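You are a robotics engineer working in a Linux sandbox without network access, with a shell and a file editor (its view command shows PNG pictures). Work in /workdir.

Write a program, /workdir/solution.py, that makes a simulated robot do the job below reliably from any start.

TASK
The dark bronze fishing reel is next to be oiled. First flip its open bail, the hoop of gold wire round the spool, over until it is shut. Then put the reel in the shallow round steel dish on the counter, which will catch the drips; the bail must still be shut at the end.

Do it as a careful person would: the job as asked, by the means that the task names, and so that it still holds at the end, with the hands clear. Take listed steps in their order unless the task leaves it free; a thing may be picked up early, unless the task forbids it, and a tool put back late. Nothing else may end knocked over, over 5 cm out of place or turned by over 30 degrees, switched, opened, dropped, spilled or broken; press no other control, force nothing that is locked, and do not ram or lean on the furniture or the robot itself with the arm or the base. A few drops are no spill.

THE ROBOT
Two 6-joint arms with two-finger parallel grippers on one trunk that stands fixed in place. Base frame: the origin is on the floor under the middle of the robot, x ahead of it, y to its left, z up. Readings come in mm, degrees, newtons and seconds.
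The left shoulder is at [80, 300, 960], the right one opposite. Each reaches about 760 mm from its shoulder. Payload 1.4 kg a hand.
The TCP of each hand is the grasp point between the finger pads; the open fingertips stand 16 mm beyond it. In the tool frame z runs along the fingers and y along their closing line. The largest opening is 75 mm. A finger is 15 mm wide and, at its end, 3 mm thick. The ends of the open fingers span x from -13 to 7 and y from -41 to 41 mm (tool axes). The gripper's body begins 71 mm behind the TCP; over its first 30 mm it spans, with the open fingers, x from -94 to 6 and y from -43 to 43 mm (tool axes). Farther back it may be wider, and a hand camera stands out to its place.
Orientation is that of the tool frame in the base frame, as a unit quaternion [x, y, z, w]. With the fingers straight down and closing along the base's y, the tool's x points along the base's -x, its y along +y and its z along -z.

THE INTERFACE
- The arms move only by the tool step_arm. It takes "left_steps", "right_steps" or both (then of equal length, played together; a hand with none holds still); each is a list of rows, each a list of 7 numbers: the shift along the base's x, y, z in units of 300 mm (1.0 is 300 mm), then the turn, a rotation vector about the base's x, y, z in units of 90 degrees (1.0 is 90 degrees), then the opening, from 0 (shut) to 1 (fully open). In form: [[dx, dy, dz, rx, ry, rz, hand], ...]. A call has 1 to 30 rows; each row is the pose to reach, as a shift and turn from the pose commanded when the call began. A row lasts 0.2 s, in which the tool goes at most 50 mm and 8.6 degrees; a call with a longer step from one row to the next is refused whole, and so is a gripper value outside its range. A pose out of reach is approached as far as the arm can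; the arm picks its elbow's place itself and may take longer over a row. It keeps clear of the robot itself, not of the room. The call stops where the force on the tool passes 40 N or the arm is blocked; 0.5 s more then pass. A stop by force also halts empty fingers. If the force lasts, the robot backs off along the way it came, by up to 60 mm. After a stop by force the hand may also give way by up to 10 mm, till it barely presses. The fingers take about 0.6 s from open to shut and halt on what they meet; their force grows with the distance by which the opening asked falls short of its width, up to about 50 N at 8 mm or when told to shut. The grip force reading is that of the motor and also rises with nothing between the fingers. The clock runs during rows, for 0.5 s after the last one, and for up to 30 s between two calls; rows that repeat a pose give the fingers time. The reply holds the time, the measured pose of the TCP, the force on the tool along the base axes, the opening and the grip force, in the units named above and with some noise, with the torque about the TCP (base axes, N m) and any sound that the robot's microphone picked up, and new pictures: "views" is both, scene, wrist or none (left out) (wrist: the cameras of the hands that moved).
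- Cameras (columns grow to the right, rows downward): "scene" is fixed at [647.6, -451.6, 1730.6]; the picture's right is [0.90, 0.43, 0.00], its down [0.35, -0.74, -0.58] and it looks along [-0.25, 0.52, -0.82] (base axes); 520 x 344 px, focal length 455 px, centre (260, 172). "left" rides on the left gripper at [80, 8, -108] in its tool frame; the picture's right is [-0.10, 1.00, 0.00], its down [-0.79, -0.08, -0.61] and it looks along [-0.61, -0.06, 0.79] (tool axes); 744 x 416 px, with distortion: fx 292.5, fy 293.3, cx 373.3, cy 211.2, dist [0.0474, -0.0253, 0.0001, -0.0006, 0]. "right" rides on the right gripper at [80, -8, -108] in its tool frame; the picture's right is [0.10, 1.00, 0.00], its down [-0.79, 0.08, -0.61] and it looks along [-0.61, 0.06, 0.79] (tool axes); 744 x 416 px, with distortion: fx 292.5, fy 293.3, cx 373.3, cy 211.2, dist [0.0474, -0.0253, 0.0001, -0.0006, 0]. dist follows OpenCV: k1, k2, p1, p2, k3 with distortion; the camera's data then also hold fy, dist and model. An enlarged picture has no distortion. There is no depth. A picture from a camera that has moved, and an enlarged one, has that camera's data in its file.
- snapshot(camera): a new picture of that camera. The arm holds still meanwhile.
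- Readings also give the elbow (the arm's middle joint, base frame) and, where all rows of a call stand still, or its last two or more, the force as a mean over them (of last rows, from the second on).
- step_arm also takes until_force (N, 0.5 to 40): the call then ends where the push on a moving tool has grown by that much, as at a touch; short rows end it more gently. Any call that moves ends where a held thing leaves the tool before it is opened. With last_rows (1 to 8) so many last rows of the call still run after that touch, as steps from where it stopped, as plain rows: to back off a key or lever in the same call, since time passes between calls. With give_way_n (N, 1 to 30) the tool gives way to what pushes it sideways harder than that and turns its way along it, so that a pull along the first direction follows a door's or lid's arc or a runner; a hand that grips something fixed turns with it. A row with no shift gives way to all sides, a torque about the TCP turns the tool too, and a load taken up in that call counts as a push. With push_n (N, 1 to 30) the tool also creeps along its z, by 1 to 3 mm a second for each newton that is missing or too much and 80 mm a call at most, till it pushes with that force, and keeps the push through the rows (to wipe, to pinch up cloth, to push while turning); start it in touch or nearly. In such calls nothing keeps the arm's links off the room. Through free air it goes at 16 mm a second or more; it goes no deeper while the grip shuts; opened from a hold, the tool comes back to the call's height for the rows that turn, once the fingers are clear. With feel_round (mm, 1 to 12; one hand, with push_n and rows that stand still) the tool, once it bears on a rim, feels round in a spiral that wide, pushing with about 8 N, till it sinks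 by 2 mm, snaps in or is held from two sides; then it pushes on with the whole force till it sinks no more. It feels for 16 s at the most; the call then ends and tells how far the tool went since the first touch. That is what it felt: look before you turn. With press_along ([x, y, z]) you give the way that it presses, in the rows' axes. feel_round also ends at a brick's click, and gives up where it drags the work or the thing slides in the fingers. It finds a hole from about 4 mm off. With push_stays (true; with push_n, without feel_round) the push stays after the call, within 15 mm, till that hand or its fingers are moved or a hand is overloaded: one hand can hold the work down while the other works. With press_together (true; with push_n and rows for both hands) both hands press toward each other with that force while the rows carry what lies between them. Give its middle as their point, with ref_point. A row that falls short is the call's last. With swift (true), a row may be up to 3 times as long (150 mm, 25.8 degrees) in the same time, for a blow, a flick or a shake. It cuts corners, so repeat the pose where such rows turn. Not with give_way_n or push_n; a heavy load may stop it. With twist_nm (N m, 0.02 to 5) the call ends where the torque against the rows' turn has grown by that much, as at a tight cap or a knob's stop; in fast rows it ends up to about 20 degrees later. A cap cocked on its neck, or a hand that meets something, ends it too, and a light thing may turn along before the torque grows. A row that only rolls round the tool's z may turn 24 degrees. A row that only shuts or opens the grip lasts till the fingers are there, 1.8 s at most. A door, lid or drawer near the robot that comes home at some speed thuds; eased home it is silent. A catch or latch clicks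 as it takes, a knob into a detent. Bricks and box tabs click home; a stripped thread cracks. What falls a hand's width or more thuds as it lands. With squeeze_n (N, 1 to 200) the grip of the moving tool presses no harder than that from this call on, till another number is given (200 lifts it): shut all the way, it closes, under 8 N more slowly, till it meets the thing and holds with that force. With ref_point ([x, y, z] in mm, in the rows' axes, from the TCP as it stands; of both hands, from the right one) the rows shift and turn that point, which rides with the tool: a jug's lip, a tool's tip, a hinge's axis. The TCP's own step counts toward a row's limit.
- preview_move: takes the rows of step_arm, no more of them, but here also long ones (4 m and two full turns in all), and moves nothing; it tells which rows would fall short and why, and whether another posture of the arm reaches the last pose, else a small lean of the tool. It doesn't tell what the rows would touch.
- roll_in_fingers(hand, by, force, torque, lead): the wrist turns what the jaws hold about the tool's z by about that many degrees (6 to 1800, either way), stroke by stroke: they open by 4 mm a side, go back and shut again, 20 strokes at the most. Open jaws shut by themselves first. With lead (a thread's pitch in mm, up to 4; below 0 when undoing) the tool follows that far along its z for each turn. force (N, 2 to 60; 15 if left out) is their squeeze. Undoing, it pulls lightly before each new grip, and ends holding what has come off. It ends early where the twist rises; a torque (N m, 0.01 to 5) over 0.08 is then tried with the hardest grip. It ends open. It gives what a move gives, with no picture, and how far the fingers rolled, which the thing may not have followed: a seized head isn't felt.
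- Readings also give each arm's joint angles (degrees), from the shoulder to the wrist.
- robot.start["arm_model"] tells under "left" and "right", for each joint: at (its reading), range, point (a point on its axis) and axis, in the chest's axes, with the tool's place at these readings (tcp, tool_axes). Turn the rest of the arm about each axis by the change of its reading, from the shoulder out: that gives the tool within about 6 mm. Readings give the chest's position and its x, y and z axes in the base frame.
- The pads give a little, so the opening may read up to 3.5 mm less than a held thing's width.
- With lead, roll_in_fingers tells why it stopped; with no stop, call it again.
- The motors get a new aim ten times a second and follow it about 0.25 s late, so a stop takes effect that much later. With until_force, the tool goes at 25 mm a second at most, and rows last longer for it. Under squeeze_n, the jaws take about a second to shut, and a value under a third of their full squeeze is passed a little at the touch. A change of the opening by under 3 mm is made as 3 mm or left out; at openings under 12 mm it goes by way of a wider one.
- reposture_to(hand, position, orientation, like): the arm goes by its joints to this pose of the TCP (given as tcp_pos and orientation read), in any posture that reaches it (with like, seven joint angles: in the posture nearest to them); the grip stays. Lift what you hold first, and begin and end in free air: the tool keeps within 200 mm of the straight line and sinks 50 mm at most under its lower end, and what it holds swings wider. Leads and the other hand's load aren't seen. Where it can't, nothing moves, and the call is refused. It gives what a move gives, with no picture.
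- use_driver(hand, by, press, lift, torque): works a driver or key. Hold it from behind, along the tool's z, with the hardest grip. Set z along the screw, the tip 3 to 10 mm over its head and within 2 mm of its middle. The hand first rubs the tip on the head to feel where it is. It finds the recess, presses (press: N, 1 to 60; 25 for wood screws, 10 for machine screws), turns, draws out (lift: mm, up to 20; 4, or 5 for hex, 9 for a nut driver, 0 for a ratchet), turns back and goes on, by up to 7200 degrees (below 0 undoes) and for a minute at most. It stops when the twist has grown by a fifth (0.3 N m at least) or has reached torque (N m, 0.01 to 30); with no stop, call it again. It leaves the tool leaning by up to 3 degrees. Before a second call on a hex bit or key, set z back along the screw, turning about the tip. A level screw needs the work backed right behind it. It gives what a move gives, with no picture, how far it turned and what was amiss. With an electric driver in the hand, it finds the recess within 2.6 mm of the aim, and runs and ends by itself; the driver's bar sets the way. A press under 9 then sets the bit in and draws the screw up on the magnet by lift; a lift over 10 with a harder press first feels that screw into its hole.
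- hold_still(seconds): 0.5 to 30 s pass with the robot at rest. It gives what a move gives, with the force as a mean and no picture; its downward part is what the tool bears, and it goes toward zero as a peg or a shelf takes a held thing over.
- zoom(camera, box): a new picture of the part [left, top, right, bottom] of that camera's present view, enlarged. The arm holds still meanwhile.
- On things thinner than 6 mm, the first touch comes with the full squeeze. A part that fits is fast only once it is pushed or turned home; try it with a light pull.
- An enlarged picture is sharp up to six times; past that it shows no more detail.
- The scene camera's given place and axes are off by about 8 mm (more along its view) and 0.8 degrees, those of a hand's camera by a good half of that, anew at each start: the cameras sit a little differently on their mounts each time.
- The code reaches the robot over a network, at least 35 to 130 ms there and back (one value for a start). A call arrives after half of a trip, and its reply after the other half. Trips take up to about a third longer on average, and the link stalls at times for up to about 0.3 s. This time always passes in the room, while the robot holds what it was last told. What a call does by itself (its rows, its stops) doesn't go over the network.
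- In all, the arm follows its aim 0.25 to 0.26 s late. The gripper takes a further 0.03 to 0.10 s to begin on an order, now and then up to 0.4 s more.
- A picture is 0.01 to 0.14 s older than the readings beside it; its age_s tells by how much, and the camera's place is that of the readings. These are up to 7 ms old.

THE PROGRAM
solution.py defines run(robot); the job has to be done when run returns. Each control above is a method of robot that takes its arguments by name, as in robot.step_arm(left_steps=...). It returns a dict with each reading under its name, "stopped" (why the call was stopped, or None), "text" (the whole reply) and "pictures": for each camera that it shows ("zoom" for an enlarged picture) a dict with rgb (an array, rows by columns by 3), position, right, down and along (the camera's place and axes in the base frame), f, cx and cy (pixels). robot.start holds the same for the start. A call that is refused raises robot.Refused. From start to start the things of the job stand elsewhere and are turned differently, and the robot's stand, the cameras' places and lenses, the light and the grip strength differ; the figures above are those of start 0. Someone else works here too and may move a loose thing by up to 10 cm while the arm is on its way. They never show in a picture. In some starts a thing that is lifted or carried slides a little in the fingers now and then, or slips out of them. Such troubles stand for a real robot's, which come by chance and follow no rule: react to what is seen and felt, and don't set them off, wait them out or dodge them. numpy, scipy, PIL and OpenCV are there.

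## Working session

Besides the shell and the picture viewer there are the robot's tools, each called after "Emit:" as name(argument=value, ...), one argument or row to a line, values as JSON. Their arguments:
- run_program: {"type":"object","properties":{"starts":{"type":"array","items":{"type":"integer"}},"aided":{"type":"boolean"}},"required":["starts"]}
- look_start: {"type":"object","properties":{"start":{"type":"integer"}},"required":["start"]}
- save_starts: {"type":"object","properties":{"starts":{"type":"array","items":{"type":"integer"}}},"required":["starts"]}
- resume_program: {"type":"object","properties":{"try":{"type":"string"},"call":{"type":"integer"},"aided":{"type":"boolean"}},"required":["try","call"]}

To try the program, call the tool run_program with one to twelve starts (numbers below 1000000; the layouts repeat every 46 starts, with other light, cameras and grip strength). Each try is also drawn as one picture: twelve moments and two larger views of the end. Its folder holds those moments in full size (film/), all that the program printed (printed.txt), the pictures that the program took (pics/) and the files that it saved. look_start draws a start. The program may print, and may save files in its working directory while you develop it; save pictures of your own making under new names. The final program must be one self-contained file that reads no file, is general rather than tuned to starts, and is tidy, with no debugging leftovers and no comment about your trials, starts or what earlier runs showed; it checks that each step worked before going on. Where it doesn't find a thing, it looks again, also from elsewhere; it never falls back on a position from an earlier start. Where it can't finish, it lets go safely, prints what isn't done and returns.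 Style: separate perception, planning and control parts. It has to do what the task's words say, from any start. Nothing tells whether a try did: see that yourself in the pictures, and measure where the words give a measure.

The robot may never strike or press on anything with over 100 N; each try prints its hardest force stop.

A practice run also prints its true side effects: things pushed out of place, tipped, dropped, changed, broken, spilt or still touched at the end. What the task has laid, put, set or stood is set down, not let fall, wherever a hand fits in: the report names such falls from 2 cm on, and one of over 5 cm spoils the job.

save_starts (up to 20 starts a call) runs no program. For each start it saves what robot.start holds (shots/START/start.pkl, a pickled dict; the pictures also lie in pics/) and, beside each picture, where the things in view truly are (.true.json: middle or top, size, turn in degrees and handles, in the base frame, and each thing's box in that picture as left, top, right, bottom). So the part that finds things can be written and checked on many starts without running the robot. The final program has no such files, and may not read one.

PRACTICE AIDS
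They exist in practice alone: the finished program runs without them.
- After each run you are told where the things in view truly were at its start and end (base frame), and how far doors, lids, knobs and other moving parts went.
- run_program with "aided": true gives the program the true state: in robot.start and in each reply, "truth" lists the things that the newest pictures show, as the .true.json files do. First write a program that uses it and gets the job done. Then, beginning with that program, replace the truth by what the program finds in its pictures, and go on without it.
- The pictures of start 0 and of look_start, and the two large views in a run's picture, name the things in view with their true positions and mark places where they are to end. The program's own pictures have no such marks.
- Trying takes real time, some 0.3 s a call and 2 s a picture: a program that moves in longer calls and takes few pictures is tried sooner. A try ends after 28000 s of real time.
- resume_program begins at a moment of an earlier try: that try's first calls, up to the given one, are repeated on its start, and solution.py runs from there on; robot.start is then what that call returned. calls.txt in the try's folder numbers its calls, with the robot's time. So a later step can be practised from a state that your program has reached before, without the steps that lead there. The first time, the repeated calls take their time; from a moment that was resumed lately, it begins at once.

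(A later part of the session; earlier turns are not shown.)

```bash
cd /workdir; cat src/s6_plan.py
```

```text
# ======================================================================================
# Planning: free space
# ======================================================================================

# What the planner knows: the poses of reel and dish, the angles of bail and rotor, the ways in
# which the reel will lie still, the front and back of the counter's plain strip, how far back
# the reel has been seen to lie (so that nothing else lies there), the errors of each arm's joint
# readings, and by how many degrees the joints may pass the limits for planning.
World = namedtuple('World', 'reel bail rotor attitudes dish strip farthest offsets leeway')

PLAN_MIN = np.array([-100., -70, 28, -82, -82, -112])
PLAN_MAX = np.array([100., 100, 160, 82, 82, 112])
EASY_MARGIN = np.array([20., 20, 36, 20, 20, 20])
PARKED = {hand: np.array([25. * side, -25, 80, 70, 0, 0]) for hand, side in SIDE.items()}
CLUTTER = ((70, 30), (125, 120))  # how far behind the strip other things may lie, and how high
FAR = 60.


def strain(world, hand, joints):
    """Grows as the joints near their limits, and is infinite beyond them."""
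    read = joints - world.offsets[hand]
    room = np.minimum(read - PLAN_MIN, PLAN_MAX - read)
    return np.where(room.min(-1) < -world.leeway, np.inf, (np.maximum(0, 1 - room / EASY_MARGIN) ** 2).sum(-1))


def thinned(points, spacing):
    return points[np.unique(np.round(points / spacing), axis=0, return_index=True)[1]]


@functools.lru_cache(64)
def reel_tree(bail, rotor):
    return cKDTree(thinned(reel_mesh(bail, rotor).points, 2.5))


def gap_to(tree, centres, radii, enough=FAR):
    distances = tree.query(centres, distance_upper_bound=enough + np.max(radii))[0]
    return np.minimum((distances - radii).min(-1), enough)


def gap_to_counter(centres, radii):
    return (centres[..., 2] - radii).min(-1) - COUNTER


def gap_to_dish(world, centres, radii):
    local = centres - world.dish[:3, 3]
    outside = np.maximum(0, [norm(local[..., :2]) - DISH_RADIUS, local[..., 2] - DISH_HEIGHT])
    return (np.hypot(*outside) - radii).min(-1)


def gap_to_clutter(world, centres, radii):
    gaps = [np.maximum(max(world.strip[1] + behind, world.farthest + 20) - centres[..., 0],
                       centres[..., 2] - COUNTER - height) for behind, height in CLUTTER]
    return (np.min(gaps, 0) - radii).min(-1)


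def arm_gap(world, hand, joints, opening=FULL_OPENING):
    """How far the arm in these postures stays from the counter and all that lies on it."""
    centres, radii = arm_balls(hand, joints, opening)
    gaps = [gap_to_counter(centres, radii), gap_to_dish(world, centres, radii), gap_to_clutter(world, centres, radii)]
    if world.reel is not None:
        gaps.append(gap_to(reel_tree(world.bail, world.rotor), apply(inverse(world.reel), centres), radii))
    return np.min(gaps, 0)


def can_pass(world, hand, tools, opening, gap):
    """Whether the arm reaches all these poses and keeps that far from everything but the reel."""
    joints = joint_angles(hand, np.asarray(tools))
    return (np.isfinite(strain(world, hand, joints)).all()
            and arm_gap(world._replace(reel=None), hand, joints, opening).min() > gap)


def joint_line(start, end):
    return np.linspace(start, end, int(abs(end - start).max() / 2.5) + 2)


def route(world, hand, start, end, opening):
    """Postures along a free way between two postures, or None."""
    def is_free(first, last):
        way = joint_line(first, last)
        gaps = arm_gap(world, hand, way, opening)
        travelled = np.r_[0, np.cumsum(norm(np.diff(tool_pose(hand, way)[:, :3, 3], axis=0)))]
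        wanted = np.minimum(gaps[0] - 2 + travelled / 5, gaps[-1] - 2 + (travelled[-1] - travelled) / 5)
        return (gaps >= np.minimum(wanted, 30)).all()

    def exits(first, last):
        random = np.random.default_rng(0)
        stops = (first + (last - first) * random.uniform(0, .5, (300, 1)) + [0, -12, 0, 0, 0, 0]
                 + random.normal(0, 1, (300, 6)) * [6, 12, 18, 18, 12, 5])
        stops = stops[np.isfinite(strain(world, hand, stops))]
        stops = stops[arm_gap(world, hand, stops) > 45]
        stops = stops[np.argsort(norm(stops - first) + norm(stops - last))]
        return [first, *itertools.islice((stop for stop in stops if is_free(first, stop)), 12)]

    if is_free(start, end):
        return joint_line(start, end)
    pairs = itertools.product(exits(start, end), exits(end, start))
    for first, last in sorted(pairs, key=lambda pair: norm(np.diff([start, *pair, end], axis=0)).sum()):
        if is_free(first, last):
            return np.concatenate([joint_line(start, first), joint_line(first, last), joint_line(last, end)])
    return None


def share_in_view(hand, tools, points):
    """The share of the points that the hand's camera sees past its own open fingers."""
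    local = apply(inverse(tools @ CAMERA_MOUNT[hand]), points)
    x, y = np.moveaxis(local[..., :2] / np.maximum(local[..., 2:], 1e-3), -1, 0)
    behind_fingers = (y > 0) & (abs(abs(x) - .28 - .3 * y) < .05 + .35 * y)
    return ((abs(x) < 1.1) & (y > -.62) & (y < .4) & ~behind_fingers).mean(-1)


def viewpoints(world, hand, points, near, distance=220., gap=45.):
    """Postures near the given one, best first, from which the hand's camera sees the points."""
    random = np.random.default_rng(0)
    joints = near + random.normal(0, 1, (6000, 6)) * random.uniform(.3, 2, (6000, 1)) * [10, 15, 25, 20, 20, 20]
    joints = joints[np.isfinite(strain(world, hand, joints))]
    tools = tool_pose(hand, joints)
    sight = apply(tools, CAMERA_MOUNT[hand][:3, 3]) - points.mean(0)
    cost = (6 * (1 - share_in_view(hand, tools, points)) + abs(norm(sight) - distance) / 60
            + 4 * np.maximum(0, .5 - unit(sight)[:, 2]) + norm(joints - near) / 60 + strain(world, hand, joints))
    joints = joints[np.argsort(cost)[:400]]
    return joints[arm_gap(world, hand, joints) > gap]


# ======================================================================================
# Planning: flips, grasps and carries
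# ======================================================================================

Flip = namedtuple('Flip', 'hand stroke')  # tool poses in the reel's frame
Move = namedtuple('Move', 'hand grasp carry')
Grasp = namedtuple('Grasp', 'pose hold cost')  # the tool's pose in the reel's frame
Carry = namedtuple('Carry', 'way end target into_dish')  # the tool's way and last pose, and the reel's

# A part to hold the reel by: frames on it (x along the part), the angles round it and leans
# along it from which the fingers may come, their opening, the part's width, the lever of the
# reel's weight that the pads bear without pivoting, and a cost.
Hold = namedtuple('Hold', 'frames arounds leans opening width lever cost')
SPOOL = shift([[0, 0, 14], [0, 0, 48]]) @ turn('y', -90)
STEM = shift([[50, 0, -22.4], [56, 0, -21.4]]) @ turn('y', -10)
HOLDS = [Hold(SPOOL, range(0, 360, 10), range(-90, 16, 15), FULL_OPENING, 57, 9, 0),
         Hold(STEM, (60, 70, 80), range(-45, 46, 15), 30., 12, 20, 2),
         Hold(STEM[1:], [*range(110, 360, 25), 0, 30], range(-60, 61, 20), 34., 11, 20, 6)]

STAND_OFF = 55.  # from how far back the fingers go straight in
CARRY_HEIGHT = 36.  # of the reel's lowest point
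MOVE_COST = 5.


def in_cone(random, count, half_angle):
    """Random turns whose z axes lie within a cone round z."""
    tilt = np.degrees(np.arccos(random.uniform(np.cos(np.radians(half_angle)), 1, count)))
    return turn('z', random.uniform(0, 360, count)) @ turn('y', tilt) @ turn('z', random.uniform(0, 360, count))


def room_for_hand(bail, rotor, tools, opening):
    """How far (up to 10 mm) a hand with these poses in the reel's frame stays from the reel."""
    balls = hand_balls(opening)
    return gap_to(reel_tree(bail, rotor), apply(tools, balls[:, :3]), balls[:, 3], 10)


def room_over_counter(tools, opening):
    balls = hand_balls(opening)
    return gap_to_counter(apply(tools, balls[:, :3]), balls[:, 3])


def rotor_load(tools, angles):
    """The torque on the rotor for each unit of torque on the bail when the shut fingers push the wire.

    Above zero the rotor bears on its anti-reverse catch; below, it would spin away from the fingers.
    """
    shares = np.linspace(0, 1, 14)
    blend = np.array([[(1 - u) * (1 - v), u * (1 - v), u * v, (1 - u) * v] for u in shares for v in shares])
    skin = thinned((blend @ finger_mesh(0).corners[finger_mesh(0).faces]).reshape(-1, 3), .7)
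    wire = apply(inverse(tools) @ bail_frame(angles - 13), wire_points())
    distances, nearest = cKDTree(skin).query(wire, distance_upper_bound=16)
    closest = np.arange(len(wire)), distances.argmin(1)
    contact, finger = ((tools @ shift(point))[:, :3, 3] for point in (wire[closest], skin[nearest[closest]]))
    push = contact - finger
    return np.cross(contact, push)[:, 2] / np.cross(push, contact - bail_frame(0)[:3, 3])[:, 0]


@functools.lru_cache(None)
def wire_pushes():
    """Ways for the shut fingertips to push the wire past its dead point, and a cost for each.

    A way is five tool poses in the rotor's frame, from behind the open wire to the stroke's end.
    """
    count, random = 8000, np.random.default_rng(0)
    touch = random.choice(wire_points()[abs(wire_points()[:, 0] - 14) < 21], count)
    inward = -unit(touch * [1.3, 0, 1])
    angles = np.linspace(BAIL_OPEN + np.degrees(17 / touch[:, 2]), 52, 5).T
    rolled = 90 + random.uniform(0, 1, (count, 1)) * (angles - 90)
    tools = bail_frame(rolled) @ (aim(inward) @ in_cone(random, count, 60))[:, None]
    tools[..., :3, 3] = (bail_frame(angles) @ shift(touch)[:, None])[..., :3, 3]
    slant = angle_between(tools[..., :3, 2], (bail_frame(angles)[..., :3, :3] @ inward[:, None, :, None])[..., 0])
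    tools, slant = tools @ shift([2, 0, -8]), slant[:, 1:].max(1)
    tools, slant, angles, touch = (values[slant < 60] for values in (tools, slant, angles, touch))
    load = np.min([rotor_load(tools[:, stage], angles[:, stage]) for stage in (1, 2, 3)], 0)
    costs = (slant / 45) ** 2 + (touch[:, 0] / 35) ** 2 + (np.maximum(0, .2 - load) / .15) ** 2
    return tools[load > 0], costs[load > 0]


@functools.lru_cache(None)
def all_strokes(rotor):
    """The pushes, in the reel's frame, in which the hand touches nothing but the wire."""
    tools, costs = wire_pushes()
    tools, gaps, keep = turn('z', -rotor) @ tools, np.full(len(tools), 10.), np.arange(len(tools))
    for bail, stage, back in [(BAIL_OPEN, 0, 0), (BAIL_SHUT, 4, 0), (25, 4, 0), (30, 3, 0), (50, 2, 0), (60, 1, 0),
                              (BAIL_OPEN, 0, 20), (BAIL_SHUT, 4, 20), (BAIL_OPEN, 0, STAND_OFF),
                              (BAIL_SHUT, 4, STAND_OFF)]:
        opening = FULL_OPENING if back == STAND_OFF else 0
        gaps[keep] = np.minimum(gaps[keep], room_for_hand(bail, rotor, backed(tools[keep, stage], back), opening))
        keep = keep[gaps[keep] > 4]
    return tools[keep], (costs + (10 - gaps) / 4)[keep]


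def with_stand_offs(strokes):
    return np.concatenate([backed(strokes[..., :1, :, :], STAND_OFF), strokes,
                           backed(strokes[..., -1:, :, :], STAND_OFF)], -3)


def strokes_for(rotor, place):
    """The strokes, with their costs, that keep clear of the counter when the reel lies like this."""
    strokes, costs = all_strokes(4 * round(rotor / 4))
    ends = place @ with_stand_offs(strokes)[:, [0, 1, -2]]
    keep = (room_over_counter(ends, 0).min(1) > 10) & (room_over_counter(ends[:, 0], FULL_OPENING) > 12)
    return strokes[keep], costs[keep]


@functools.lru_cache(None)
def all_grasps(bail, rotor):
    """The grasps for which the open fingers get in past the rest of the reel."""
    grasps = []
    for hold in HOLDS:
        frame, around, lean, roll = np.transpose(list(itertools.product(
            range(len(hold.frames)), hold.arounds, hold.leans, (0, 180))))
        tools = hold.frames[frame] @ turn('x', around) @ turn('y', lean) @ turn('z', roll) @ shift([7, 0, -2])
        gaps = np.min([room_for_hand(bail, rotor, backed(tools, back), hold.opening)
                       for back in (0, 10, 20, 35, STAND_OFF)], 0)
        grasps += [Grasp(tool, hold, hold.cost + (max(0, 8 - gap) / 3) ** 2)
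                   for tool, gap in zip(tools, gaps) if gap > 3]
    return grasps


def holding_cost(grasp, place):
    """Grows where the reel's weight would pivot it between the pads, or the hand nears the counter."""
    tool = place @ grasp.pose
    lever = abs(np.cross(apply(place, REEL_MASS_CENTRE) - tool[:3, 3], [0, 0, -1]) @ tool[:3, 1]) / grasp.hold.lever
    room = room_over_counter(tool, grasp.hold.opening)
    if lever > 2.5 or room < 6:
        return np.inf
    return grasp.cost + lever ** 2 + 25 * max(0, lever - 1.2) + (max(0, 16 - room) / 5) ** 2


def free_spots(world, attitude):
    """Poses in which the reel can be left on the plain strip, clear of the dish."""
    front, back = world.strip
    spots = shift([(x, y, 0) for x in np.arange(front + 45, back, 25) for y in range(-350, 351, 50)])
    spots = (spots[:, None] @ turn('z', range(0, 360, 15)) @ attitude).reshape(-1, 4, 4)
    points = thinned(reel_mesh(world.bail, world.rotor).points, 14)
    supports = apply(spots, points[apply(attitude, points)[:, 2] < COUNTER + 14])[..., 0]
    from_dish = norm(apply(spots, points)[..., :2] - world.dish[:2, 3]).min(1)
    return spots[(supports.min(1) > front + 15) & (supports.max(1) < back + 25) & (from_dish > DISH_RADIUS + 30)]


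def seats(world):
    return shift([*world.dish[:2, 3], COUNTER]) @ turn('z', range(0, 360, 10)) @ SEATED


def lies_in_dish(world):
    """Whether the reel's weight is over the dish's floor and its body reaches down to that."""
    local = shift(-world.dish[:3, 3]) @ world.reel
    points = apply(local, reel_mesh(world.bail, world.rotor).corners)
    lowest = points[norm(points[:, :2]) < DISH_RADIUS - 10, 2].min(initial=np.inf)
    return norm(apply(local, REEL_MASS_CENTRE)[:2]) < 28 and lowest < DISH_FLOOR + 7


def carry_ways(world, start, end):
    """The laden tool's poses from over one pose to over another: turning the short way, then the long."""
    points = apply(inverse(start) @ world.reel, thinned(reel_mesh(world.bail, world.rotor).points, 5))
    step = difference(start, end)
    for spin in (step[:3], step[:3] - 360 * unit(step[:3])):
        count = int(max(norm(step[3:]) / 20, norm(spin) / 6)) + 2
        way = np.array([displaced(start, np.r_[spin, step[3:]] * share) for share in np.linspace(0, 1, count)])
        way[:, 2, 3] += CARRY_HEIGHT - gap_to_counter(apply(way, points), 0)
        if gap_to_clutter(world, apply(way, points), 0).min() > -15:
            yield way


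def handling_cost(world, hand, tools):
    """The strain of picking up or setting down with the tool at these poses."""
    cost = strain(world, hand, joint_angles(hand, tools))
    near = np.isfinite(cost)
    for other in (backed(tools[near], STAND_OFF), raised(tools[near], CARRY_HEIGHT)):
        cost[near] = np.maximum(cost[near], strain(world, hand, joint_angles(hand, other)))
    return 2 * cost


class Planner:
    """Picks the next step: a flip, or a move into the dish or to a spot that brings it nearer.

    Each place where the reel could be put has a value for each state of the bail: the cost of
    finishing the job from there. `whim` adds that much chance to the costs, so that what went
    wrong is not just repeated.
    """

    def __init__(self, world, whim):
        self.world, self.whim, self.random = world, whim, np.random.default_rng(round(100 * whim))
        groups = [seats(world), *(free_spots(world, attitude) for attitude in world.attitudes)]
        self.places, self.sizes = np.concatenate(groups), [len(group) for group in groups]
        kinds = np.repeat(range(len(groups)), self.sizes)
        self.in_dish = kinds == 0
        self.options, self.tables, self.values = {}, {}, {}
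        self.evaluate(BAIL_SHUT, np.where(self.in_dish, 0, np.inf))
        if world.bail == BAIL_OPEN:
            self.evaluate(BAIL_OPEN, np.where(kinds == 1, self.values[BAIL_SHUT] + self.flip_costs(), np.inf))

    def holding_costs(self, grasp):
        """Half the cost of a grasp at each place; the other half falls on the carry's other end."""
        return np.repeat([holding_cost(grasp, attitude) / 2 for attitude in (RESTING, *self.world.attitudes)], self.sizes)

    def evaluate(self, bail, values):
        """Lower the places' values by what up to three moves make possible.

        The table has a row for each hand and grasp: the cost of holding the reel so at each place.
        """
        options, table = [], []
        for grasp in all_grasps(bail, self.world.rotor):
            costs = self.holding_costs(grasp)
            for hand in HANDS if np.isfinite(costs).any() else ():
                options.append((hand, grasp))
                table.append(costs + handling_cost(self.world, hand, self.places @ grasp.pose))
        table = np.array(table)
        for _ in range(3):
            values = np.minimum(values, (MOVE_COST + table + (table + values).min(1, keepdims=True)).min(0))
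        self.options[bail], self.tables[bail], self.values[bail] = options, table, values

    def flip_costs(self):
        strokes, costs = strokes_for(self.world.rotor, RESTING)
        some = np.argsort(costs)[:len(costs) // 2:max(1, len(costs) // 80)]
        tools = self.places[:, None, None] @ with_stand_offs(strokes[some])[:, [0, 1, -2]]
        return np.min([costs[some] + 2 * strain(self.world, hand, joint_angles(hand, tools)).max(2)
                       for hand in HANDS], 0).min(1, initial=np.inf)

    def onward_costs(self, bail):
        """The cost of carrying the reel to each place, and of going on from there."""
        reel = self.world.reel
        turning = angle_between(self.places[:, :3, 2] * [1, 1, 0], reel[:3, 2] * [1, 1, 0])
        distance, aside = norm(self.places[:, :3, 3] - reel[:3, 3]), self.places[:, 1, 3]
        return self.values[bail] + distance / 400 + turning / 150 + (aside / 400) ** 2

    def picking_costs(self, bail):
        """For each hand and grasp, the cost of picking the reel up where it lies."""
        world, costs = self.world, []
        for hand, grasp in self.options[bail]:
            tools = np.array([backed(world.reel @ grasp.pose, back) for back in (0, 25, STAND_OFF)])
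            cost = handling_cost(world, hand, tools[:1])[0]
            if np.isfinite(cost) and can_pass(world, hand, tools, grasp.hold.opening, 4):
                costs.append(MOVE_COST + cost + holding_cost(grasp, world.reel) / 2)
            else:
                costs.append(np.inf)
        return np.array(costs)

    def ranked(self, costs, most):
        """The indices of the lowest finite costs."""
        order = np.argsort(costs + self.random.uniform(0, self.whim, len(costs)))[:most]
        return order[np.isfinite(costs[order])]

    def best_flip(self):
        world = self.world
        strokes, costs = strokes_for(world.rotor, world.reel)
        tools = world.reel @ with_stand_offs(strokes)
        costs = np.concatenate([costs + 2 * strain(world, hand, joint_angles(hand, tools)).max(1) for hand in HANDS])
        onward = self.picking_costs(BAIL_SHUT) + (self.tables[BAIL_SHUT] + self.onward_costs(BAIL_SHUT)).min(1)
        for index in self.ranked(costs, 200):
            hand, which = HANDS[index // len(strokes)], index % len(strokes)
            if can_pass(world, hand, tools[which], 0, 8) and can_pass(world, hand, tools[which, :1], FULL_OPENING, 10):
                return costs[index] + onward.min(), Flip(hand, strokes[which])
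        return np.inf, None

    def best_carry(self, hand, start, grasp):
        """Where and how to take the reel, from this pose of the tool, to set it down with that grasp."""
        world, opening, ends = self.world, grasp.hold.opening, self.places @ grasp.pose
        costs = self.holding_costs(grasp) + handling_cost(world, hand, ends) + self.onward_costs(world.bail)
        for index in self.ranked(costs, 80):
            if can_pass(world, hand, [backed(ends[index], back) for back in (0, 25, STAND_OFF)], opening, 2):
                for way in carry_ways(world, start, ends[index]):
                    if can_pass(world, hand, way, opening, 8):
                        return costs[index], Carry(way, ends[index], self.places[index], self.in_dish[index])
        return np.inf, None

    def carry_in_hand(self, hand, tool, grasp):
        """The carry for a held reel. Where it has slid too far, it is left to settle back as it is let go."""
        slide = difference(grasp.pose, inverse(self.world.reel) @ tool)
        for share in (1, .5, 0):
            carry = self.best_carry(hand, tool, grasp._replace(pose=displaced(grasp.pose, share * slide)))[1]
            if carry:
                return carry
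        return None

    def best_move(self):
        bail, best = self.world.bail, (np.inf, None)
        picking = self.picking_costs(bail)
        hopes = picking + (self.tables[bail] + self.onward_costs(bail)).min(1)
        for index in self.ranked(hopes, 12):
            if hopes[index] >= best[0]:
                break
            hand, grasp = self.options[bail][index]
            cost, carry = self.best_carry(hand, self.world.reel @ grasp.pose, grasp)
            if picking[index] + cost < best[0]:
                best = picking[index] + cost, Move(hand, grasp, carry)
        return best

    def next_step(self):
        steps = [self.best_move()] if self.world.bail == BAIL_SHUT else [self.best_flip(), self.best_move()]
        return min(steps, key=lambda entry: entry[0])
```

```bash
cd /workdir; cat src/s7_control.py src/s8_job.py
```

```text
# ======================================================================================
# Control
# ======================================================================================

FAST, CARRYING, SLOW = (32, 6), (16, 4), (7, 3)  # mm and degrees a row
LONGEST_ROW, MOST_ROWS = (48, 8.3), 30
FRICTION_LAG = np.array([.25, .55, .55, .45, .3, .35])  # degrees that a moving joint trails by
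DROOP = np.array([2.9, 2.9, 2.9, 22.5, 22.5, 22.5]) / 1000  # degrees for each mm of the reel's lever


class Setback(Exception):
    """Something did not go as planned."""


class Arms:
    """Moves the tools to true poses, allowing for joint errors, friction and the reel's weight."""

    def __init__(self, robot, belief):
        self.robot, self.belief = robot, belief
        self.note(robot.start)
        self.grips = {hand: belief.openings[hand] for hand in HANDS}
        self.commands = {hand: tool_pose(hand, belief.joints[hand]) for hand in HANDS}
        self.bearing = dict.fromkeys(HANDS, 0.)
        self.adrift = set()  # hands whose commanded pose is only roughly known since a stop

    def note(self, reply):
        for hand in HANDS:
            rotation = Rotation.from_quat(reply[hand + '_orientation']).as_matrix()
            self.belief.joints[hand] = joint_angles(hand, pose(rotation, reply[hand + '_tcp_pos']))
            self.belief.openings[hand] = reply[hand + '_opening']

    def posture(self, hand):
        return joint_angles(hand, self.belief.tool(hand))

    def droop(self, hand, joints):
        """How far each joint gives under the whole weight of the reel in this hand."""
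        if self.belief.holder != hand:
            return np.zeros_like(joints)
        point = apply(inverse(self.belief.tool(hand)) @ self.belief.place('reel'), REEL_MASS_CENTRE)
        heights = apply(tool_pose(hand, joints[..., None, :] + np.eye(7, 6, -1) * .1), point)[..., 2]
        return DROOP * (heights[..., 1:] - heights[..., :1]) / np.radians(.1)

    def command(self, hand, aims, **options):
        """Send the motors through these poses."""
        rows = [self.commands[hand]]
        for target in aims:
            rows += list(between(rows[-1], target, *LONGEST_ROW))
        grip = float(np.clip(self.grips[hand] / FULL_OPENING, 0, 1))
        for first in range(1, len(rows), MOST_ROWS):
            batch = rows[first:first + MOST_ROWS]
            steps = [difference(self.commands[hand], row) for row in batch]
            steps = [[*map(float, step[3:] / 300), *map(float, step[:3] / 90), grip] for step in steps]
            reply = self.robot.step_arm(**{hand + '_steps': steps}, **options)
            self.note(reply)
            if reply['stopped'] or 'out of reach' in reply['text']:
                joints = self.belief.joints[hand]
                self.commands[hand] = tool_pose(hand, joints + self.bearing[hand] * self.droop(hand, joints))
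                self.adrift.add(hand)
                raise Setback(f"the {hand} arm stopped short: {reply['stopped'] or 'out of reach'}")
            self.commands[hand] = batch[-1]

    def follow(self, hand, way, pace, bearing=None, **options):
        """Move the tool through true poses, ending with this share of the reel's weight borne."""
        joints = self.belief.joints[hand]
        rows = [tool_pose(hand, joints)]
        targets = tool_pose(hand, self.belief.readings_at(hand, np.asarray(way)))
        for target, following in zip(targets, [*targets[1:], None]):
            if following is None or len(between(rows[-1], following, *pace)) > 1:
                rows += list(between(rows[-1], target, *pace))
        rows = joint_angles(hand, np.array(rows))
        bearing = self.bearing[hand] if bearing is None else bearing
        droops = np.linspace(self.bearing[hand], bearing, len(rows))[:, None] * self.droop(hand, rows)
        lags = [joint_angles(hand, self.commands[hand]) - joints - droops[0]]
        for step in np.diff(rows, axis=0):
            lags.append(lags[-1] + (FRICTION_LAG * np.sign(step) - lags[-1]) * np.minimum(1, abs(step) / 2))
        self.bearing[hand] = bearing
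        self.command(hand, tool_pose(hand, np.clip(rows + droops + lags, JOINT_MIN + .5, JOINT_MAX - .5))[1:], **options)

    def swing(self, hand, posture):
        """Move straight, joint by joint, to a posture; for use high above all things."""
        self.follow(hand, tool_pose(hand, joint_line(self.posture(hand), posture)), FAST)
        self.rest()

    def settle(self, hand, target, tolerance=1.3):
        """Make up for what the tool still lags until it stands at the target."""
        for _ in range(3):
            miss = difference(self.belief.tool(hand), target)
            if max(norm(miss[3:]), norm(miss[:3])) < tolerance:
                break
            self.follow(hand, [target], SLOW)

    def go_limp(self, hand, pressing=0.):
        """Aim the motors at where the tool is (or that much lower), so that it carries nothing."""
        self.bearing[hand] = 0.
        target = raised(tool_pose(hand, self.belief.joints[hand]), -pressing)
        self.command(hand, between(self.commands[hand], target, *SLOW))

    def shed_load(self, hand):
        """Stop allowing for a weight that has left the hand; for use in free air."""
        self.bearing[hand] = 0.
        self.adrift.add(hand)
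        self.take_bearings(hand)

    def set_grip(self, hand, opening):
        self.grips[hand] = opening
        self.command(hand, [self.commands[hand]] * 2)

    def take_bearings(self, hand):
        """After a stop, make the commanded pose known again; for use in free air."""
        if hand in self.adrift:
            self.adrift.remove(hand)
            now = self.robot.hold_still(seconds=.5)
            self.note(now)
            self.robot.reposture_to(hand=hand, position=now[hand + '_tcp_pos'], orientation=now[hand + '_orientation'],
                                    like=now[hand + '_joint angles'])
            self.commands[hand] = tool_pose(hand, self.belief.joints[hand])

    def rest(self, seconds=.5):
        self.note(self.robot.hold_still(seconds=seconds))


# ======================================================================================
# The job
# ======================================================================================

MOST_STEPS, MOST_REPEATS = 20, 4
OVERLOOK = np.array([0., 10, 70, 80, 0, 0])  # a posture high over all things, the camera facing the counter
UNMOVED = {'reel': (.3, .3, .7, .7, .7, .2), 'dish': (0, 0, 0, .7, .7, 0)}
NUDGED = {'reel': (1, 1, 4, 4, 4, .7), 'dish': (0, 0, 0, 3, 3, 0)}
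SETTLED, SLID = (2, 4, 2, 1, 1, 1), (12, 12, 12, 5, 3, 5)  # of the reel in the fingers, in tool axes


class Job:
    """Surveys the counter, takes the best step, and goes on so until the job is seen to be done."""

    def __init__(self, robot):
        self.robot, self.belief = robot, Belief()
        self.arms, self.eyes = Arms(robot, self.belief), Eyes(robot, self.belief)
        self.strip, self.farthest, self.attitudes, self.setbacks = None, 0., [RESTING], 0
        self.engaged = None  # the hand that has reached in, and the opening with which it gets out
        self.grasp = None

    # ---- Knowing the state of things

    def world(self):
        belief = self.belief
        offsets = {hand: belief.part((hand, 'joints')) for hand in HANDS}
        return World(belief.place('reel'), belief.bail, belief.rotor, self.attitudes, belief.place('dish'),
                     self.strip, self.farthest, offsets, leeway=4 if belief.holder else min(4, self.setbacks))

    def planner(self):
        return Planner(self.world(), whim=.7 * self.setbacks)

    def check_on(self, name, *cameras):
        """Whether one of the cameras sees the thing where it is believed to be."""
        self.belief.doubt(name, UNMOVED[name])
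        return any(self.eyes.look(camera, name) for camera in cameras)

    def locate(self, name):
        """Look where the thing was, then all over the counter, then from above with each free hand."""
        belief, arms = self.belief, self.arms
        if name in belief.anchors and self.check_on(name, 'scene') or self.eyes.find('scene', name):
            return True
        for hand in HANDS:
            if hand != belief.holder:
                for yaw in (-12, -42):
                    arms.swing(hand, OVERLOOK + [yaw * SIDE[hand], 0, 0, 0, 0, 0])
                    found = name in belief.anchors and self.check_on(name, hand) or self.eyes.find(hand, name)
                    if found:
                        break
                arms.swing(hand, PARKED[hand])
                if found:
                    return True
        return False

    def survey(self):
        """With both hands out of the way, make sure of the reel, its bail and the dish."""
        belief = self.belief
        for hand in HANDS:
            self.park(hand)
        if not self.locate('reel'):
            raise Setback('the reel is not to be seen')
        if not self.locate('dish') and 'dish' not in belief.anchors:
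            raise Setback('the dish is not to be seen')
        self.strip = self.strip or self.eyes.plain_strip()
        reel = belief.place('reel')
        points = apply(reel, belief.mesh('reel').corners)
        self.farthest, self.attitudes = max(self.farthest, points[:, 0].max()), [RESTING]
        if angle_between(reel[2, :3], RESTING[2, :3]) > 30 and gap_to_dish(self.world(), points, 0) > 0:
            self.attitudes.append(shift(reel[:3, 3] * [-1, -1, 0]) @ reel)
        for hand in sorted(HANDS, key=lambda hand: -SIDE[hand] * reel[1, 3]):
            if not self.eyes.bail_seen:
                yaw = heading(reel[:3, 3] - ARM_ROOT[hand])
                self.inspect(hand, 'reel', OVERLOOK + [yaw, 0, 0, 0, 0, 0])
                self.park(hand)

    def inspect(self, hand, name, near):
        """Look closely at a thing with the hand's camera, from a posture near the given one."""
        belief = self.belief
        postures = viewpoints(self.world(), hand, apply(belief.place(name), belief.mesh(name).corners[::20]), near)
        if not len(postures):
            raise Setback(f'there is no place from which to look at the {name}')
        self.travel(hand, postures[9 * self.setbacks % len(postures)])
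        if not (self.check_on(name, hand) or self.eyes.find(hand, name) or self.check_on(name, 'scene')):
            raise Setback(f'the {name} is not where it was')

    def choose_step(self):
        """Plan, let the hand that is to act look closely, and plan again with what it has seen."""
        informed = set()
        while True:
            step = self.planner().next_step()[1]
            if step is None:
                raise Setback('neither hand gets at the reel')
            if step.hand in informed:
                return step
            informed.add(step.hand)
            if isinstance(step, Move) and step.carry.into_dish:
                self.inspect(step.hand, 'dish', joint_angles(step.hand, backed(step.carry.end, STAND_OFF)))
            tool = self.belief.place('reel') @ (step.stroke[0] if isinstance(step, Flip) else step.grasp.pose)
            self.inspect(step.hand, 'reel', joint_angles(step.hand, backed(tool, STAND_OFF)))

    # ---- Getting about

    def travel(self, hand, posture):
        """Take the arm along a free way to a posture, the other arm being parked."""
        if abs(posture - PARKED[hand]).max() > 0:
            self.park(HANDS[hand == HANDS[0]])
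        way = route(self.world(), hand, self.arms.posture(hand), posture, self.arms.grips[hand])
        if way is None:
            raise Setback('there is no free way for the arm')
        self.arms.follow(hand, tool_pose(hand, way), FAST)
        self.arms.rest()

    def park(self, hand):
        if abs(self.arms.posture(hand) - PARKED[hand]).max() < 8:
            return
        if self.strip:
            self.travel(hand, PARKED[hand])
        else:
            tool = self.belief.tool(hand)
            self.arms.follow(hand, [shift([-30, 0, max(0, COUNTER + 100 - tool[2, 3])]) @ tool], FAST)
            self.arms.swing(hand, PARKED[hand])
        self.arms.take_bearings(hand)
        if self.arms.grips[hand] < FULL_OPENING - 5:
            self.arms.set_grip(hand, FULL_OPENING)

    def reach_in(self, hand, goal, opening):
        """Bring the tool straight in to a pose in the reel's frame, after a last look at the reel."""
        belief, arms = self.belief, self.arms
        if 0 < opening < FULL_OPENING:
            arms.set_grip(hand, opening)
        self.travel(hand, joint_angles(hand, backed(belief.place('reel') @ goal, STAND_OFF)))
        if not self.check_on('reel', hand, 'scene'):
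            self.eyes.find(hand, 'reel')
            raise Setback('the reel is not where it was')
        if opening == 0:
            arms.set_grip(hand, 0)
        self.engaged, self.eyes.bail_seen = (hand, opening), False
        for back in (25, 0):
            tool = backed(belief.place('reel') @ goal, back)
            arms.follow(hand, [tool], SLOW)
            arms.settle(hand, tool)

    def back_out(self):
        """Let go, and draw the fingers straight back from the reel."""
        belief, arms, (hand, opening) = self.belief, self.arms, self.engaged
        arms.set_grip(hand, opening)
        belief.doubt('reel', NUDGED['reel'])
        arms.follow(hand, [backed(belief.tool(hand), STAND_OFF)], SLOW, bearing=0.)
        self.engaged = None

    # ---- Acting on the reel

    def flip(self, hand, stroke):
        self.reach_in(hand, stroke[0], 0)
        self.arms.follow(hand, self.belief.place('reel') @ stroke[1:], SLOW)
        self.belief.bail = BAIL_SHUT

    def pick_up(self, hand, grasp):
        belief, arms = self.belief, self.arms
        self.reach_in(hand, grasp.pose, grasp.hold.opening)
        reel = belief.place('reel')
        arms.set_grip(hand, 0)
        if abs(belief.openings[hand] - grasp.hold.width) > 5:
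            raise Setback('the fingers missed their hold')
        self.grasp = grasp
        belief.assume('reel', reel, (2, 2, 2, 1, 1, 1), holder=hand)
        arms.follow(hand, [raised(reel @ grasp.pose, 3)], SLOW, bearing=1.)
        lifted = raised(reel @ grasp.pose, CARRY_HEIGHT - 6)
        arms.follow(hand, [lifted], SLOW)
        arms.settle(hand, lifted, tolerance=8)

    def still_holds(self, hand):
        """Feel and see how the reel now sits in the fingers; tells whether it is still held well."""
        belief = self.belief
        self.arms.rest()
        if abs(belief.openings[hand] - self.grasp.hold.width) > 6:
            return False
        belief.doubt('reel', SETTLED)
        if self.eyes.look(hand, 'reel'):
            return True
        belief.doubt('reel', SLID)
        return any(self.eyes.look(camera, 'reel', margin=35) for camera in (hand, 'scene'))

    def deliver(self, hand):
        """Carry the reel to the best place, and lower it once it is seen to hover over that."""
        belief, arms = self.belief, self.arms
        for legs in range(5):
            if not self.still_holds(hand):
                self.put_down(hand)
                raise Setback('the reel has slipped')
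            carry = self.planner().carry_in_hand(hand, belief.tool(hand), self.grasp)
            if carry is None:
                break
            if legs and len(carry.way) < 4:
                return self.set_down(hand, carry)
            arms.follow(hand, carry.way, CARRYING)
            arms.rest()
            if carry.into_dish and not (self.check_on('dish', hand, 'scene') or self.eyes.find(hand, 'dish')):
                self.locate('dish')
        self.put_down(hand)
        raise Setback('no place was found to which the reel can be carried')

    def set_down(self, hand, carry):
        self.arms.follow(hand, carry.way, CARRYING)
        self.arms.follow(hand, [raised(carry.end, 12)], SLOW)
        self.arms.settle(hand, raised(carry.end, 12), tolerance=.9)
        self.belief.doubt('dish', NUDGED['dish'])
        self.let_go(hand, carry.end, carry.target)

    def put_down(self, hand):
        """Set down whatever the fingers still hold right where it is."""
        belief, tool = self.belief, self.belief.tool(hand)
        reel = tool @ inverse(self.grasp.pose)
        height = gap_to_counter(apply(reel, belief.mesh('reel').corners), 0)
        if belief.openings[hand] > 4:
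            self.let_go(hand, raised(tool, -height), raised(reel, -height))
        else:
            self.arms.shed_load(hand)
        belief.assume('reel', raised(reel, -height), ANY_WAY_UP)

    def let_go(self, hand, tool, place):
        """Lower the reel till its weight is off the hand, then open and stay with it as it settles."""
        arms = self.arms
        arms.follow(hand, [tool], SLOW)
        arms.go_limp(hand, pressing=3)
        arms.go_limp(hand)
        self.belief.assume('reel', place, (3, 3, 4, 7, 7, 2))
        arms.set_grip(hand, self.grasp.hold.opening)
        arms.settle(hand, tool, tolerance=5)

    # ---- The whole

    def left_to_do(self):
        if not self.strip:
            return ['finding the reel and the dish']
        world = self.world()
        return ([] if world.bail == BAIL_SHUT else ['shutting the bail']) + (
            [] if lies_in_dish(world) else ['putting the reel in the dish'])

    def advance(self):
        """Take one step; tells whether it turned out that none was left."""
        belief = self.belief
        if belief.holder:
            self.deliver(belief.holder)
        if self.engaged:
            self.back_out()
        self.survey()
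        if not self.left_to_do():
            return True
        step = self.choose_step()
        if isinstance(step, Flip):
            self.flip(step.hand, step.stroke)
        else:
            self.pick_up(step.hand, step.grasp)
        return False

    def give_up(self):
        with contextlib.suppress(Setback, self.robot.Refused):
            if self.belief.holder:
                self.put_down(self.belief.holder)
            if self.engaged:
                self.back_out()
            for hand in HANDS:
                self.park(hand)
        print('Not done:', ' and '.join(self.left_to_do()) or 'making sure that the reel lies in the dish')


def run(robot):
    job, troubles = Job(robot), []
    for _ in range(MOST_STEPS):
        try:
            if job.advance():
                print('Done: the bail is shut and the reel lies in the dish.')
                return
            troubles.clear()
        except (Setback, robot.Refused) as setback:
            print('Setback:', setback)
            job.setbacks += 1
            troubles.append(str(setback))
            if troubles.count(troubles[-1]) == MOST_REPEATS:
                break
    job.give_up()
```

```bash
cd /workdir; cat src/s3_vision.py src/s4_belief.py
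```

```text
# ======================================================================================
# Perception: fitting shapes to pictures
# ======================================================================================

Fit = namedtuple('Fit', 'pose information quality seen')


class Picture:
    """A picture with its camera's data and the camera's pose as the robot reports it."""

    def __init__(self, camera, data):
        self.camera, self.data, self.rgb = camera, data, data['rgb'].astype(np.float32)
        self.reported = shift(data['position']) @ aim(data['along'], data['right'])
        if camera in HANDS:
            self.joints = joint_angles(camera, self.reported @ inverse(CAMERA_MOUNT[camera]))

    def project(self, points):
        """Pixels of points in the camera's frame, and which of them fall in the picture."""
        data, depth = self.data, np.maximum(points[..., 2], 1e-3)
        x, y = np.clip(points[..., 0] / depth, -1.6, 1.6), np.clip(points[..., 1] / depth, -1.6, 1.6)
        if 'dist' in data:
            k1, k2, p1, p2, k3 = data['dist']
            r = x * x + y * y
            x, y = (x * k + 2 * p1 * x * y + p2 * (r + 2 * x * x),
                    y * k + p1 * (r + 2 * y * y) + 2 * p2 * x * y)
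        u, v = x * data['f'] + data['cx'] - .5, y * data.get('fy', data['f']) + data['cy'] - .5
        height, width = self.rgb.shape[:2]
        inside = (u >= 1) & (v >= 1) & (u <= width - 2) & (v <= height - 2) & (points[..., 2] > 0)
        return np.stack([u, v], -1).astype(np.float32), inside

    def sample(self, points, blur=0.):
        """The colours at a grid of points in the camera's frame, and which of them are seen."""
        pixels, inside = self.project(points)
        rgb = cv2.GaussianBlur(self.rgb, (0, 0), blur) if blur > .5 else self.rgb
        return cv2.remap(rgb, pixels, None, cv2.INTER_LINEAR, borderMode=cv2.BORDER_REPLICATE), inside


def tones_of(rgb, valid):
    """Brightness and colour measured against the picture's pale background, as in TONES."""
    brightness = rgb.mean(2)
    level = np.percentile(brightness[valid], 70) + 1e-3
    pale = valid & (brightness >= .8 * level - 1e-3) & (brightness < max(250, level + 1))
    white = np.median(rgb[pale], 0) + 1e-3
    rgb = rgb / (white / white.mean() * level)
    colour = np.log(rgb + .2)
    return np.dstack([np.log(rgb + .12).mean(2) - .11, -2.5 * np.diff(colour)]).astype(np.float32)


def gradients(image, blur):
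    image = cv2.GaussianBlur(image, (0, 0), blur)
    return cv2.Sobel(image, -1, 1, 0, scale=1 / 8), cv2.Sobel(image, -1, 0, 1, scale=1 / 8)


def edge_channels(tones, faint):
    """Edges by direction, with and without their sign; those below `faint` count less."""
    gx, gy = gradients(tones, .8)
    gain = 1 / np.sqrt((gx * gx + gy * gy).sum(2, keepdims=True) + faint ** 2)
    gx, gy = gx * gain, gy * gain
    return np.dstack([gx, gy, .7 * (gx * gx - gy * gy).sum(2), 1.4 * (gx * gy).sum(2)])


class View:
    """Part of a picture, redrawn as from an ideal camera that looks straight at it.

    Poses go in and out in the frame of the real camera. `hidden` lists clouds of points
    in that frame whose convex hulls cover what is looked for.
    """

    def __init__(self, picture, centre, radius, mm_per_pixel, hidden=()):
        self.frame, self.scale = aim(centre), mm_per_pixel
        self.size = 2 * round(radius / mm_per_pixel)
        self.focal, self.middle = norm(centre) / mm_per_pixel, (self.size - 1) / 2
        grid = (np.arange(self.size) - self.middle) / self.focal
        rays = np.stack([*np.meshgrid(grid, grid), np.ones((self.size, self.size))], -1)
        self.rgb, valid = picture.sample(apply(self.frame, rays), .4 * picture.data['f'] / self.focal)
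        mask = valid.astype(np.uint8)
        for cloud in hidden:
            cloud = apply(inverse(self.frame), cloud)
            cloud = cloud[cloud[:, 2] > 8]
            if len(cloud) > 2:
                cv2.fillConvexPoly(mask, cv2.convexHull(np.round(self.pixels(cloud)).astype(np.int32)), 0)
        self.valid = mask > 0
        self.tones = tones_of(self.rgb, self.valid) if self.valid.any() else self.rgb * 0

    def pixels(self, points):
        return points[..., :2] / np.maximum(points[..., 2:], 5) * self.focal + self.middle

    def edges(self):
        gx, gy = gradients(self.tones, 1.)
        gain = ndimage.binary_erosion(self.valid, iterations=2) / np.sqrt((gx * gx + gy * gy).sum(2) + .07 ** 2)
        return gx, gy, gain.astype(np.float32)

    def render(self, mesh, X, zoom):
        """The face seen at each pixel (-1 for none) with the mesh at X in this view's own frame."""
        middles = apply(X, mesh.middles)
        facing = ((mesh.normals @ X[:3, :3].T) * middles).sum(1) < 0
        order = np.flatnonzero(facing)
        order = order[np.argsort(-middles[order, 2])]
        corners = (self.pixels(apply(X, mesh.corners)) + .5) * zoom - .5
        quads = np.round(corners * 16).astype(np.int32)[mesh.faces]
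        image = np.full((self.size * zoom,) * 2, -1, np.int32)
        for face in order.tolist():
            cv2.fillConvexPoly(image, quads[face], face, 8, 4)
        return image, facing

    def outline(self, mesh, X):
        """The visible edge points: their indices, normals, lengths and the tone step across them."""
        zoom = max(1, round(self.scale / .5))
        image, facing = self.render(mesh, X, zoom)
        first, second = facing[mesh.flanks].T
        index = np.flatnonzero((first != second) | (first & mesh.seams))
        points = apply(X, mesh.points[index])
        pixels = self.pixels(points)
        along = self.pixels(points + mesh.pieces[index] @ X[:3, :3].T) - pixels
        normals, lengths = unit(np.c_[along[:, 1], -along[:, 0]]), norm(along) * self.scale
        keep = (pixels > 3).all(1) & (pixels < self.size - 4).all(1) & (lengths > .3) & (points[:, 2] > 20)
        depths = apply(X, mesh.corners)[:, 2][mesh.faces]
        planes = mesh.normals @ X[:3, :3].T
        levels = (planes * apply(X, mesh.middles)).sum(1)
        tones = []
        for side in (1.4, -1.4):
            at = np.clip(np.round((pixels + .5) * zoom - .5 + side * normals), 0, len(image) - 1).astype(int)
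            face = image[at[:, 1], at[:, 0]]
            depth = levels[face] / np.minimum((planes[face] * points).sum(1), -1e-6) * points[:, 2]
            depth = np.clip(depth, depths.min(1)[face], depths.max(1)[face])
            keep &= (face < 0) | (depth > points[:, 2] - 2.5) | (face[:, None] == mesh.flanks[index]).any(1)
            tones.append(TONES[np.where(face < 0, BACKGROUND, mesh.materials[face])])
        return index[keep], normals[keep], lengths[keep], (tones[0] - tones[1])[keep]

    def matches(self, mesh, X, reach):
        """For each outline point: its weight, and how well edges match at offsets across it."""
        index, normals, lengths, steps = self.outline(mesh, X)
        offsets = np.arange(-reach, reach + .1, .5)
        if not len(index):
            return index, normals, lengths, offsets, np.zeros((0, len(offsets)))
        pixels = self.pixels(apply(X, mesh.points[index]))
        probes = (pixels[:, None] + normals[:, None] * offsets[:, None]).astype(np.float32)
        gx, gy, gain = (cv2.remap(image, probes, None, cv2.INTER_LINEAR) for image in self.edges)
        across = gx * normals[:, :1, None] + gy * normals[:, 1:, None]
        strength, across = norm(across), across * gain[..., None]
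        sure = np.clip(norm(steps) / .8, 0, 1)
        score = (sure[:, None] * (across * unit(steps)[:, None]).sum(2)
                 + (1 - sure[:, None]) * .7 * (across * across).sum(2))
        peak = np.zeros(score.shape, bool)
        peak[:, 1:-1] = (strength[:, 1:-1] >= strength[:, :-2]) & (strength[:, 1:-1] > strength[:, 2:])
        seen = gain[:, len(offsets) // 2] > 0
        return index, normals, lengths * seen * (.4 + .6 * sure), offsets, np.maximum(score, 0) * peak

    def search(self, mesh, guesses):
        """Slide the mesh over the view in each guessed pose; gives (score, pose), best first."""
        channels = edge_channels(self.tones, .06) * ndimage.binary_erosion(self.valid)[..., None]
        spectrum, found = fft.rfft2(channels, axes=(0, 1)), []
        for guess in guesses:
            X = inverse(self.frame) @ guess
            faces, _ = self.render(mesh, X, 2)
            drawn = TONES[np.where(faces < 0, BACKGROUND, mesh.materials[faces])]
            template = edge_channels(cv2.resize(drawn, self.valid.shape, interpolation=cv2.INTER_AREA), .12)
            product = (spectrum * fft.rfft2(template, axes=(0, 1)).conj()).sum(2)
            scores = fft.fftshift(fft.irfft2(product, s=self.valid.shape)) / (norm(template.ravel()) + 1e-6)
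            row, column = np.array(np.unravel_index(scores.argmax(), scores.shape)) - self.size // 2
            found.append((scores.max(), self.frame @ aim([column, row, self.focal]) @ X))
        return sorted(found, key=lambda entry: -entry[0])

    def refine(self, mesh, start, spreads, expected, firmness):
        """Pull the outline onto the edges, weighed against the expected pose.

        `spreads` are the shrinking distances (pixels) within which edges are believed.
        `firmness`, like the result's information, is an inverse covariance in the mesh's frame.
        """
        X, expected = inverse(self.frame) @ start, inverse(self.frame) @ expected
        for spread in spreads:
            index, normals, weights, offsets, scores = self.matches(mesh, X, np.ceil(2.5 * spread) + 1)
            points = apply(X, mesh.points[index])
            pull = np.c_[normals, -(normals * points[:, :2]).sum(1) / points[:, 2]] * self.focal / points[:, 2:]
            pull = pull @ X[:3, :3]
            jacobian = np.c_[np.radians(np.cross(mesh.points[index], pull)), pull]
            wanted, step = to_step(inverse(X) @ expected), np.zeros(6)
            for _ in range(5):
                misses = offsets - (jacobian @ step)[:, None]
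                odds = scores ** 3 * np.exp(-.5 * (misses / spread) ** 2)
                weight = weights * odds.sum(1) / (odds.sum(1) + .08) / spread ** 2 / 20
                miss = (odds * misses).sum(1) / (odds.sum(1) + 1e-9)
                information = jacobian.T @ (jacobian * weight[:, None])
                step += np.linalg.solve(information + firmness,
                                        jacobian.T @ (weight * miss) + firmness @ (wanted - step))
            X = X @ to_pose(step)
        return Fit(self.frame @ X, information, *self.quality(mesh, self.frame @ X))

    def quality(self, mesh, X, names=None, slack=.9):
        """The share of the outline (of the named parts) that lies on edges, and its seen length."""
        reach = np.ceil(1.7 * slack / self.scale) + 1
        index, _, weights, offsets, scores = self.matches(mesh, inverse(self.frame) @ X, reach)
        if names:
            weights = weights * np.isin(mesh.names[index], names)
        hits = (scores * np.exp(-.5 * (offsets * self.scale / slack) ** 2)).max(1)
        return (hits * weights).sum() / (weights.sum() + 1e-9), weights.sum()

    def read_bail(self, mesh, X, rotor):
        """The angles of bail and rotor that best explain the gold wire, or None if too little shows."""
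        gold = cv2.GaussianBlur(self.tones[..., 2] + .5 * self.tones[..., 1], (0, 0), .7 / self.scale)
        gold = cv2.morphologyEx(gold, cv2.MORPH_TOPHAT, np.ones((round(7 / self.scale),) * 2))
        gold = np.minimum(1, 2 * cv2.GaussianBlur(np.minimum(gold, .8), (0, 0), .8 / self.scale))
        X = inverse(self.frame) @ X
        faces, _ = self.render(mesh, X, 1)
        depths = np.where((faces < 0) | (mesh.materials[faces] == GOLD), np.inf, apply(X, mesh.middles)[faces, 2])
        bails, rotors = np.array([BAIL_SHUT, BAIL_OPEN, BAIL_PRESSED]), np.arange(-180, 180)
        points = apply(X @ turn('z', -rotors) @ bail_frame(bails)[:, None], wire_points())
        pixels = self.pixels(points)
        u, v = np.moveaxis(np.clip(np.round(pixels), 0, self.size - 1).astype(int), -1, 0)
        lengths = (norm(np.gradient(pixels, axis=-2)) * self.scale
                   * (self.valid[v, u] & (points[..., 2] < depths[v, u] + 4)))
        evidence = ((gold[v, u] - .4) * lengths).sum(-1) - 4 * np.tanh(abs(rotors - rotor) / 15)
        evidence = np.array([evidence[0], np.maximum(evidence[1], evidence[2] - 8)])
        state, angle = np.unravel_index(evidence.argmax(), evidence.shape)
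        if evidence[state, angle] < 15 or evidence[1 - state].max() > evidence[state, angle] - 8:
            return None
        return int(bails[state]), int(rotors[angle])


# ======================================================================================
# Perception: what is believed about the robot's errors and the things
# ======================================================================================

# Mean and spread of each error of the readings, before anything has been seen.
ERRORS = {'scene': (np.zeros(6), [.9, .9, .9, 9, 9, 15])}
for _hand in HANDS:
    ERRORS[_hand, 'joints'] = (np.array([0, 1, -1.3, 1.8, 0, 0]), [1, .7, .7, 2, 2, 3])
    ERRORS[_hand, 'root'] = (np.zeros(3), [3, 2, 2])
    ERRORS[_hand, 'mount'] = (np.zeros(6), [.35, .35, .35, 3, 3, 5.5])
for _camera in ('scene', *HANDS):
    ERRORS[_camera, 'reel'] = (np.zeros(1), [.8])  # per cent by which a camera misjudges the distance
    ERRORS[_camera, 'dish'] = (np.zeros(1), [1.5])
PICTURE_NOISE = np.diag(np.square([.5, .5, .5, .6, .6, .6]))


class Belief:
    """A Kalman filter over the errors of joints and cameras and the poses of reel and dish.

    A thing's pose is its anchor displaced by six states. The anchor of a held reel is
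    given in the frame of the tool that holds it.
    """

    def __init__(self):
        blocks = {**ERRORS, 'reel': (np.zeros(6), np.ones(6)), 'dish': (np.zeros(6), np.ones(6))}
        ends = np.cumsum([len(mean) for mean, _ in blocks.values()])
        self.slots = {name: slice(end - len(blocks[name][0]), end) for name, end in zip(blocks, ends)}
        self.state = np.concatenate([mean for mean, _ in blocks.values()])
        self.covariance = np.diag(np.concatenate([spread for _, spread in blocks.values()]) ** 2)
        self.anchors, self.holder, self.bail, self.rotor = {}, None, BAIL_OPEN, 0
        self.joints, self.openings = {}, {}

    def part(self, name, state=None):
        return (self.state if state is None else state)[self.slots[name]]

    def tool(self, hand, joints=None, state=None):
        """Where the tool truly is when the joints read as given (or as they do now)."""
        joints = self.joints[hand] if joints is None else joints
        return (shift(self.part((hand, 'root'), state))
                @ tool_pose(hand, joints + self.part((hand, 'joints'), state)))

    def readings_at(self, hand, T):
        """What the joints read when the tool truly is at T."""
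        return joint_angles(hand, shift(-self.part((hand, 'root'))) @ T) - self.part((hand, 'joints'))

    def camera(self, picture, state=None):
        name = picture.camera
        if name == 'scene':
            return picture.reported @ to_pose(self.part('scene', state))
        return (self.tool(name, picture.joints, state) @ CAMERA_MOUNT[name]
                @ to_pose(self.part((name, 'mount'), state)))

    def place(self, name, state=None):
        placed = displaced(self.anchors[name], self.part(name, state))
        return self.tool(self.holder, None, state) @ placed if name == 'reel' and self.holder else placed

    def mesh(self, name):
        if name == 'reel':
            return reel_mesh(self.bail, self.rotor)
        return dish_mesh() if name == 'dish' else finger_mesh(round(self.openings[name]))

    def assume(self, name, T, spread, holder=None):
        """Start afresh with a thing at T, give or take a turn and a shift along the base's axes."""
        covariance = np.diag(np.square(spread, dtype=float))
        if holder:
            into_tool = inverse(self.tool(holder))
            axes = np.kron(np.eye(2), into_tool[:3, :3])
            T, covariance = into_tool @ T, axes @ covariance @ axes.T
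        if name == 'reel':
            self.holder = holder
        slot = self.slots[name]
        self.anchors[name], self.state[slot] = T, 0
        self.covariance[slot], self.covariance[:, slot] = 0, 0
        self.covariance[slot, slot] = covariance

    def doubt(self, name, spread):
        """Allow for a turn and a shift of about this size; a held reel turns about the TCP."""
        slot, lever = self.slots[name], np.eye(6)
        if name == 'reel' and self.holder:
            lever[3:, :3] = np.radians(np.cross(np.eye(3), self.anchors[name][:3, 3])).T
        self.covariance[slot, slot] += lever @ np.diag(np.square(spread, dtype=float)) @ lever.T

    def in_camera(self, picture, name, state=None):
        """The pose of a thing, or of a hand's fingers, in the frame of a picture's camera."""
        if name in HANDS:
            return inverse(self.camera(picture, state)) @ self.tool(name, picture.joints, state)
        X = inverse(self.camera(picture, state)) @ self.place(name, state)
        return shift(X[:3, 3] * self.part((picture.camera, name), state) / 100) @ X

    def linearise(self, picture, name, state):
        X = self.in_camera(picture, name, state)
        columns = [to_step(inverse(X) @ self.in_camera(picture, name, state + nudge)) / .01
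                   for nudge in np.eye(len(state)) * .01]
        jacobian = np.transpose(columns)
        return X, jacobian, jacobian @ self.covariance @ jacobian.T + PICTURE_NOISE

    def expect(self, picture, name):
        """A thing's expected pose in the camera, and the covariance of that in its own frame."""
        X, _, covariance = self.linearise(picture, name, self.state)
        return X, covariance

    def learn(self, picture, name, fit):
        state = self.state
        for _ in range(3):
            X, jacobian, before = self.linearise(picture, name, state)
            gain = self.covariance @ jacobian.T @ np.linalg.inv(before)
            state = self.state + gain @ (to_step(inverse(X) @ fit.pose) + jacobian @ (state - self.state))
        after = np.linalg.inv(np.linalg.inv(before) + fit.information)
        self.state, self.covariance = state, self.covariance - gain @ (before - after) @ gain.T
```

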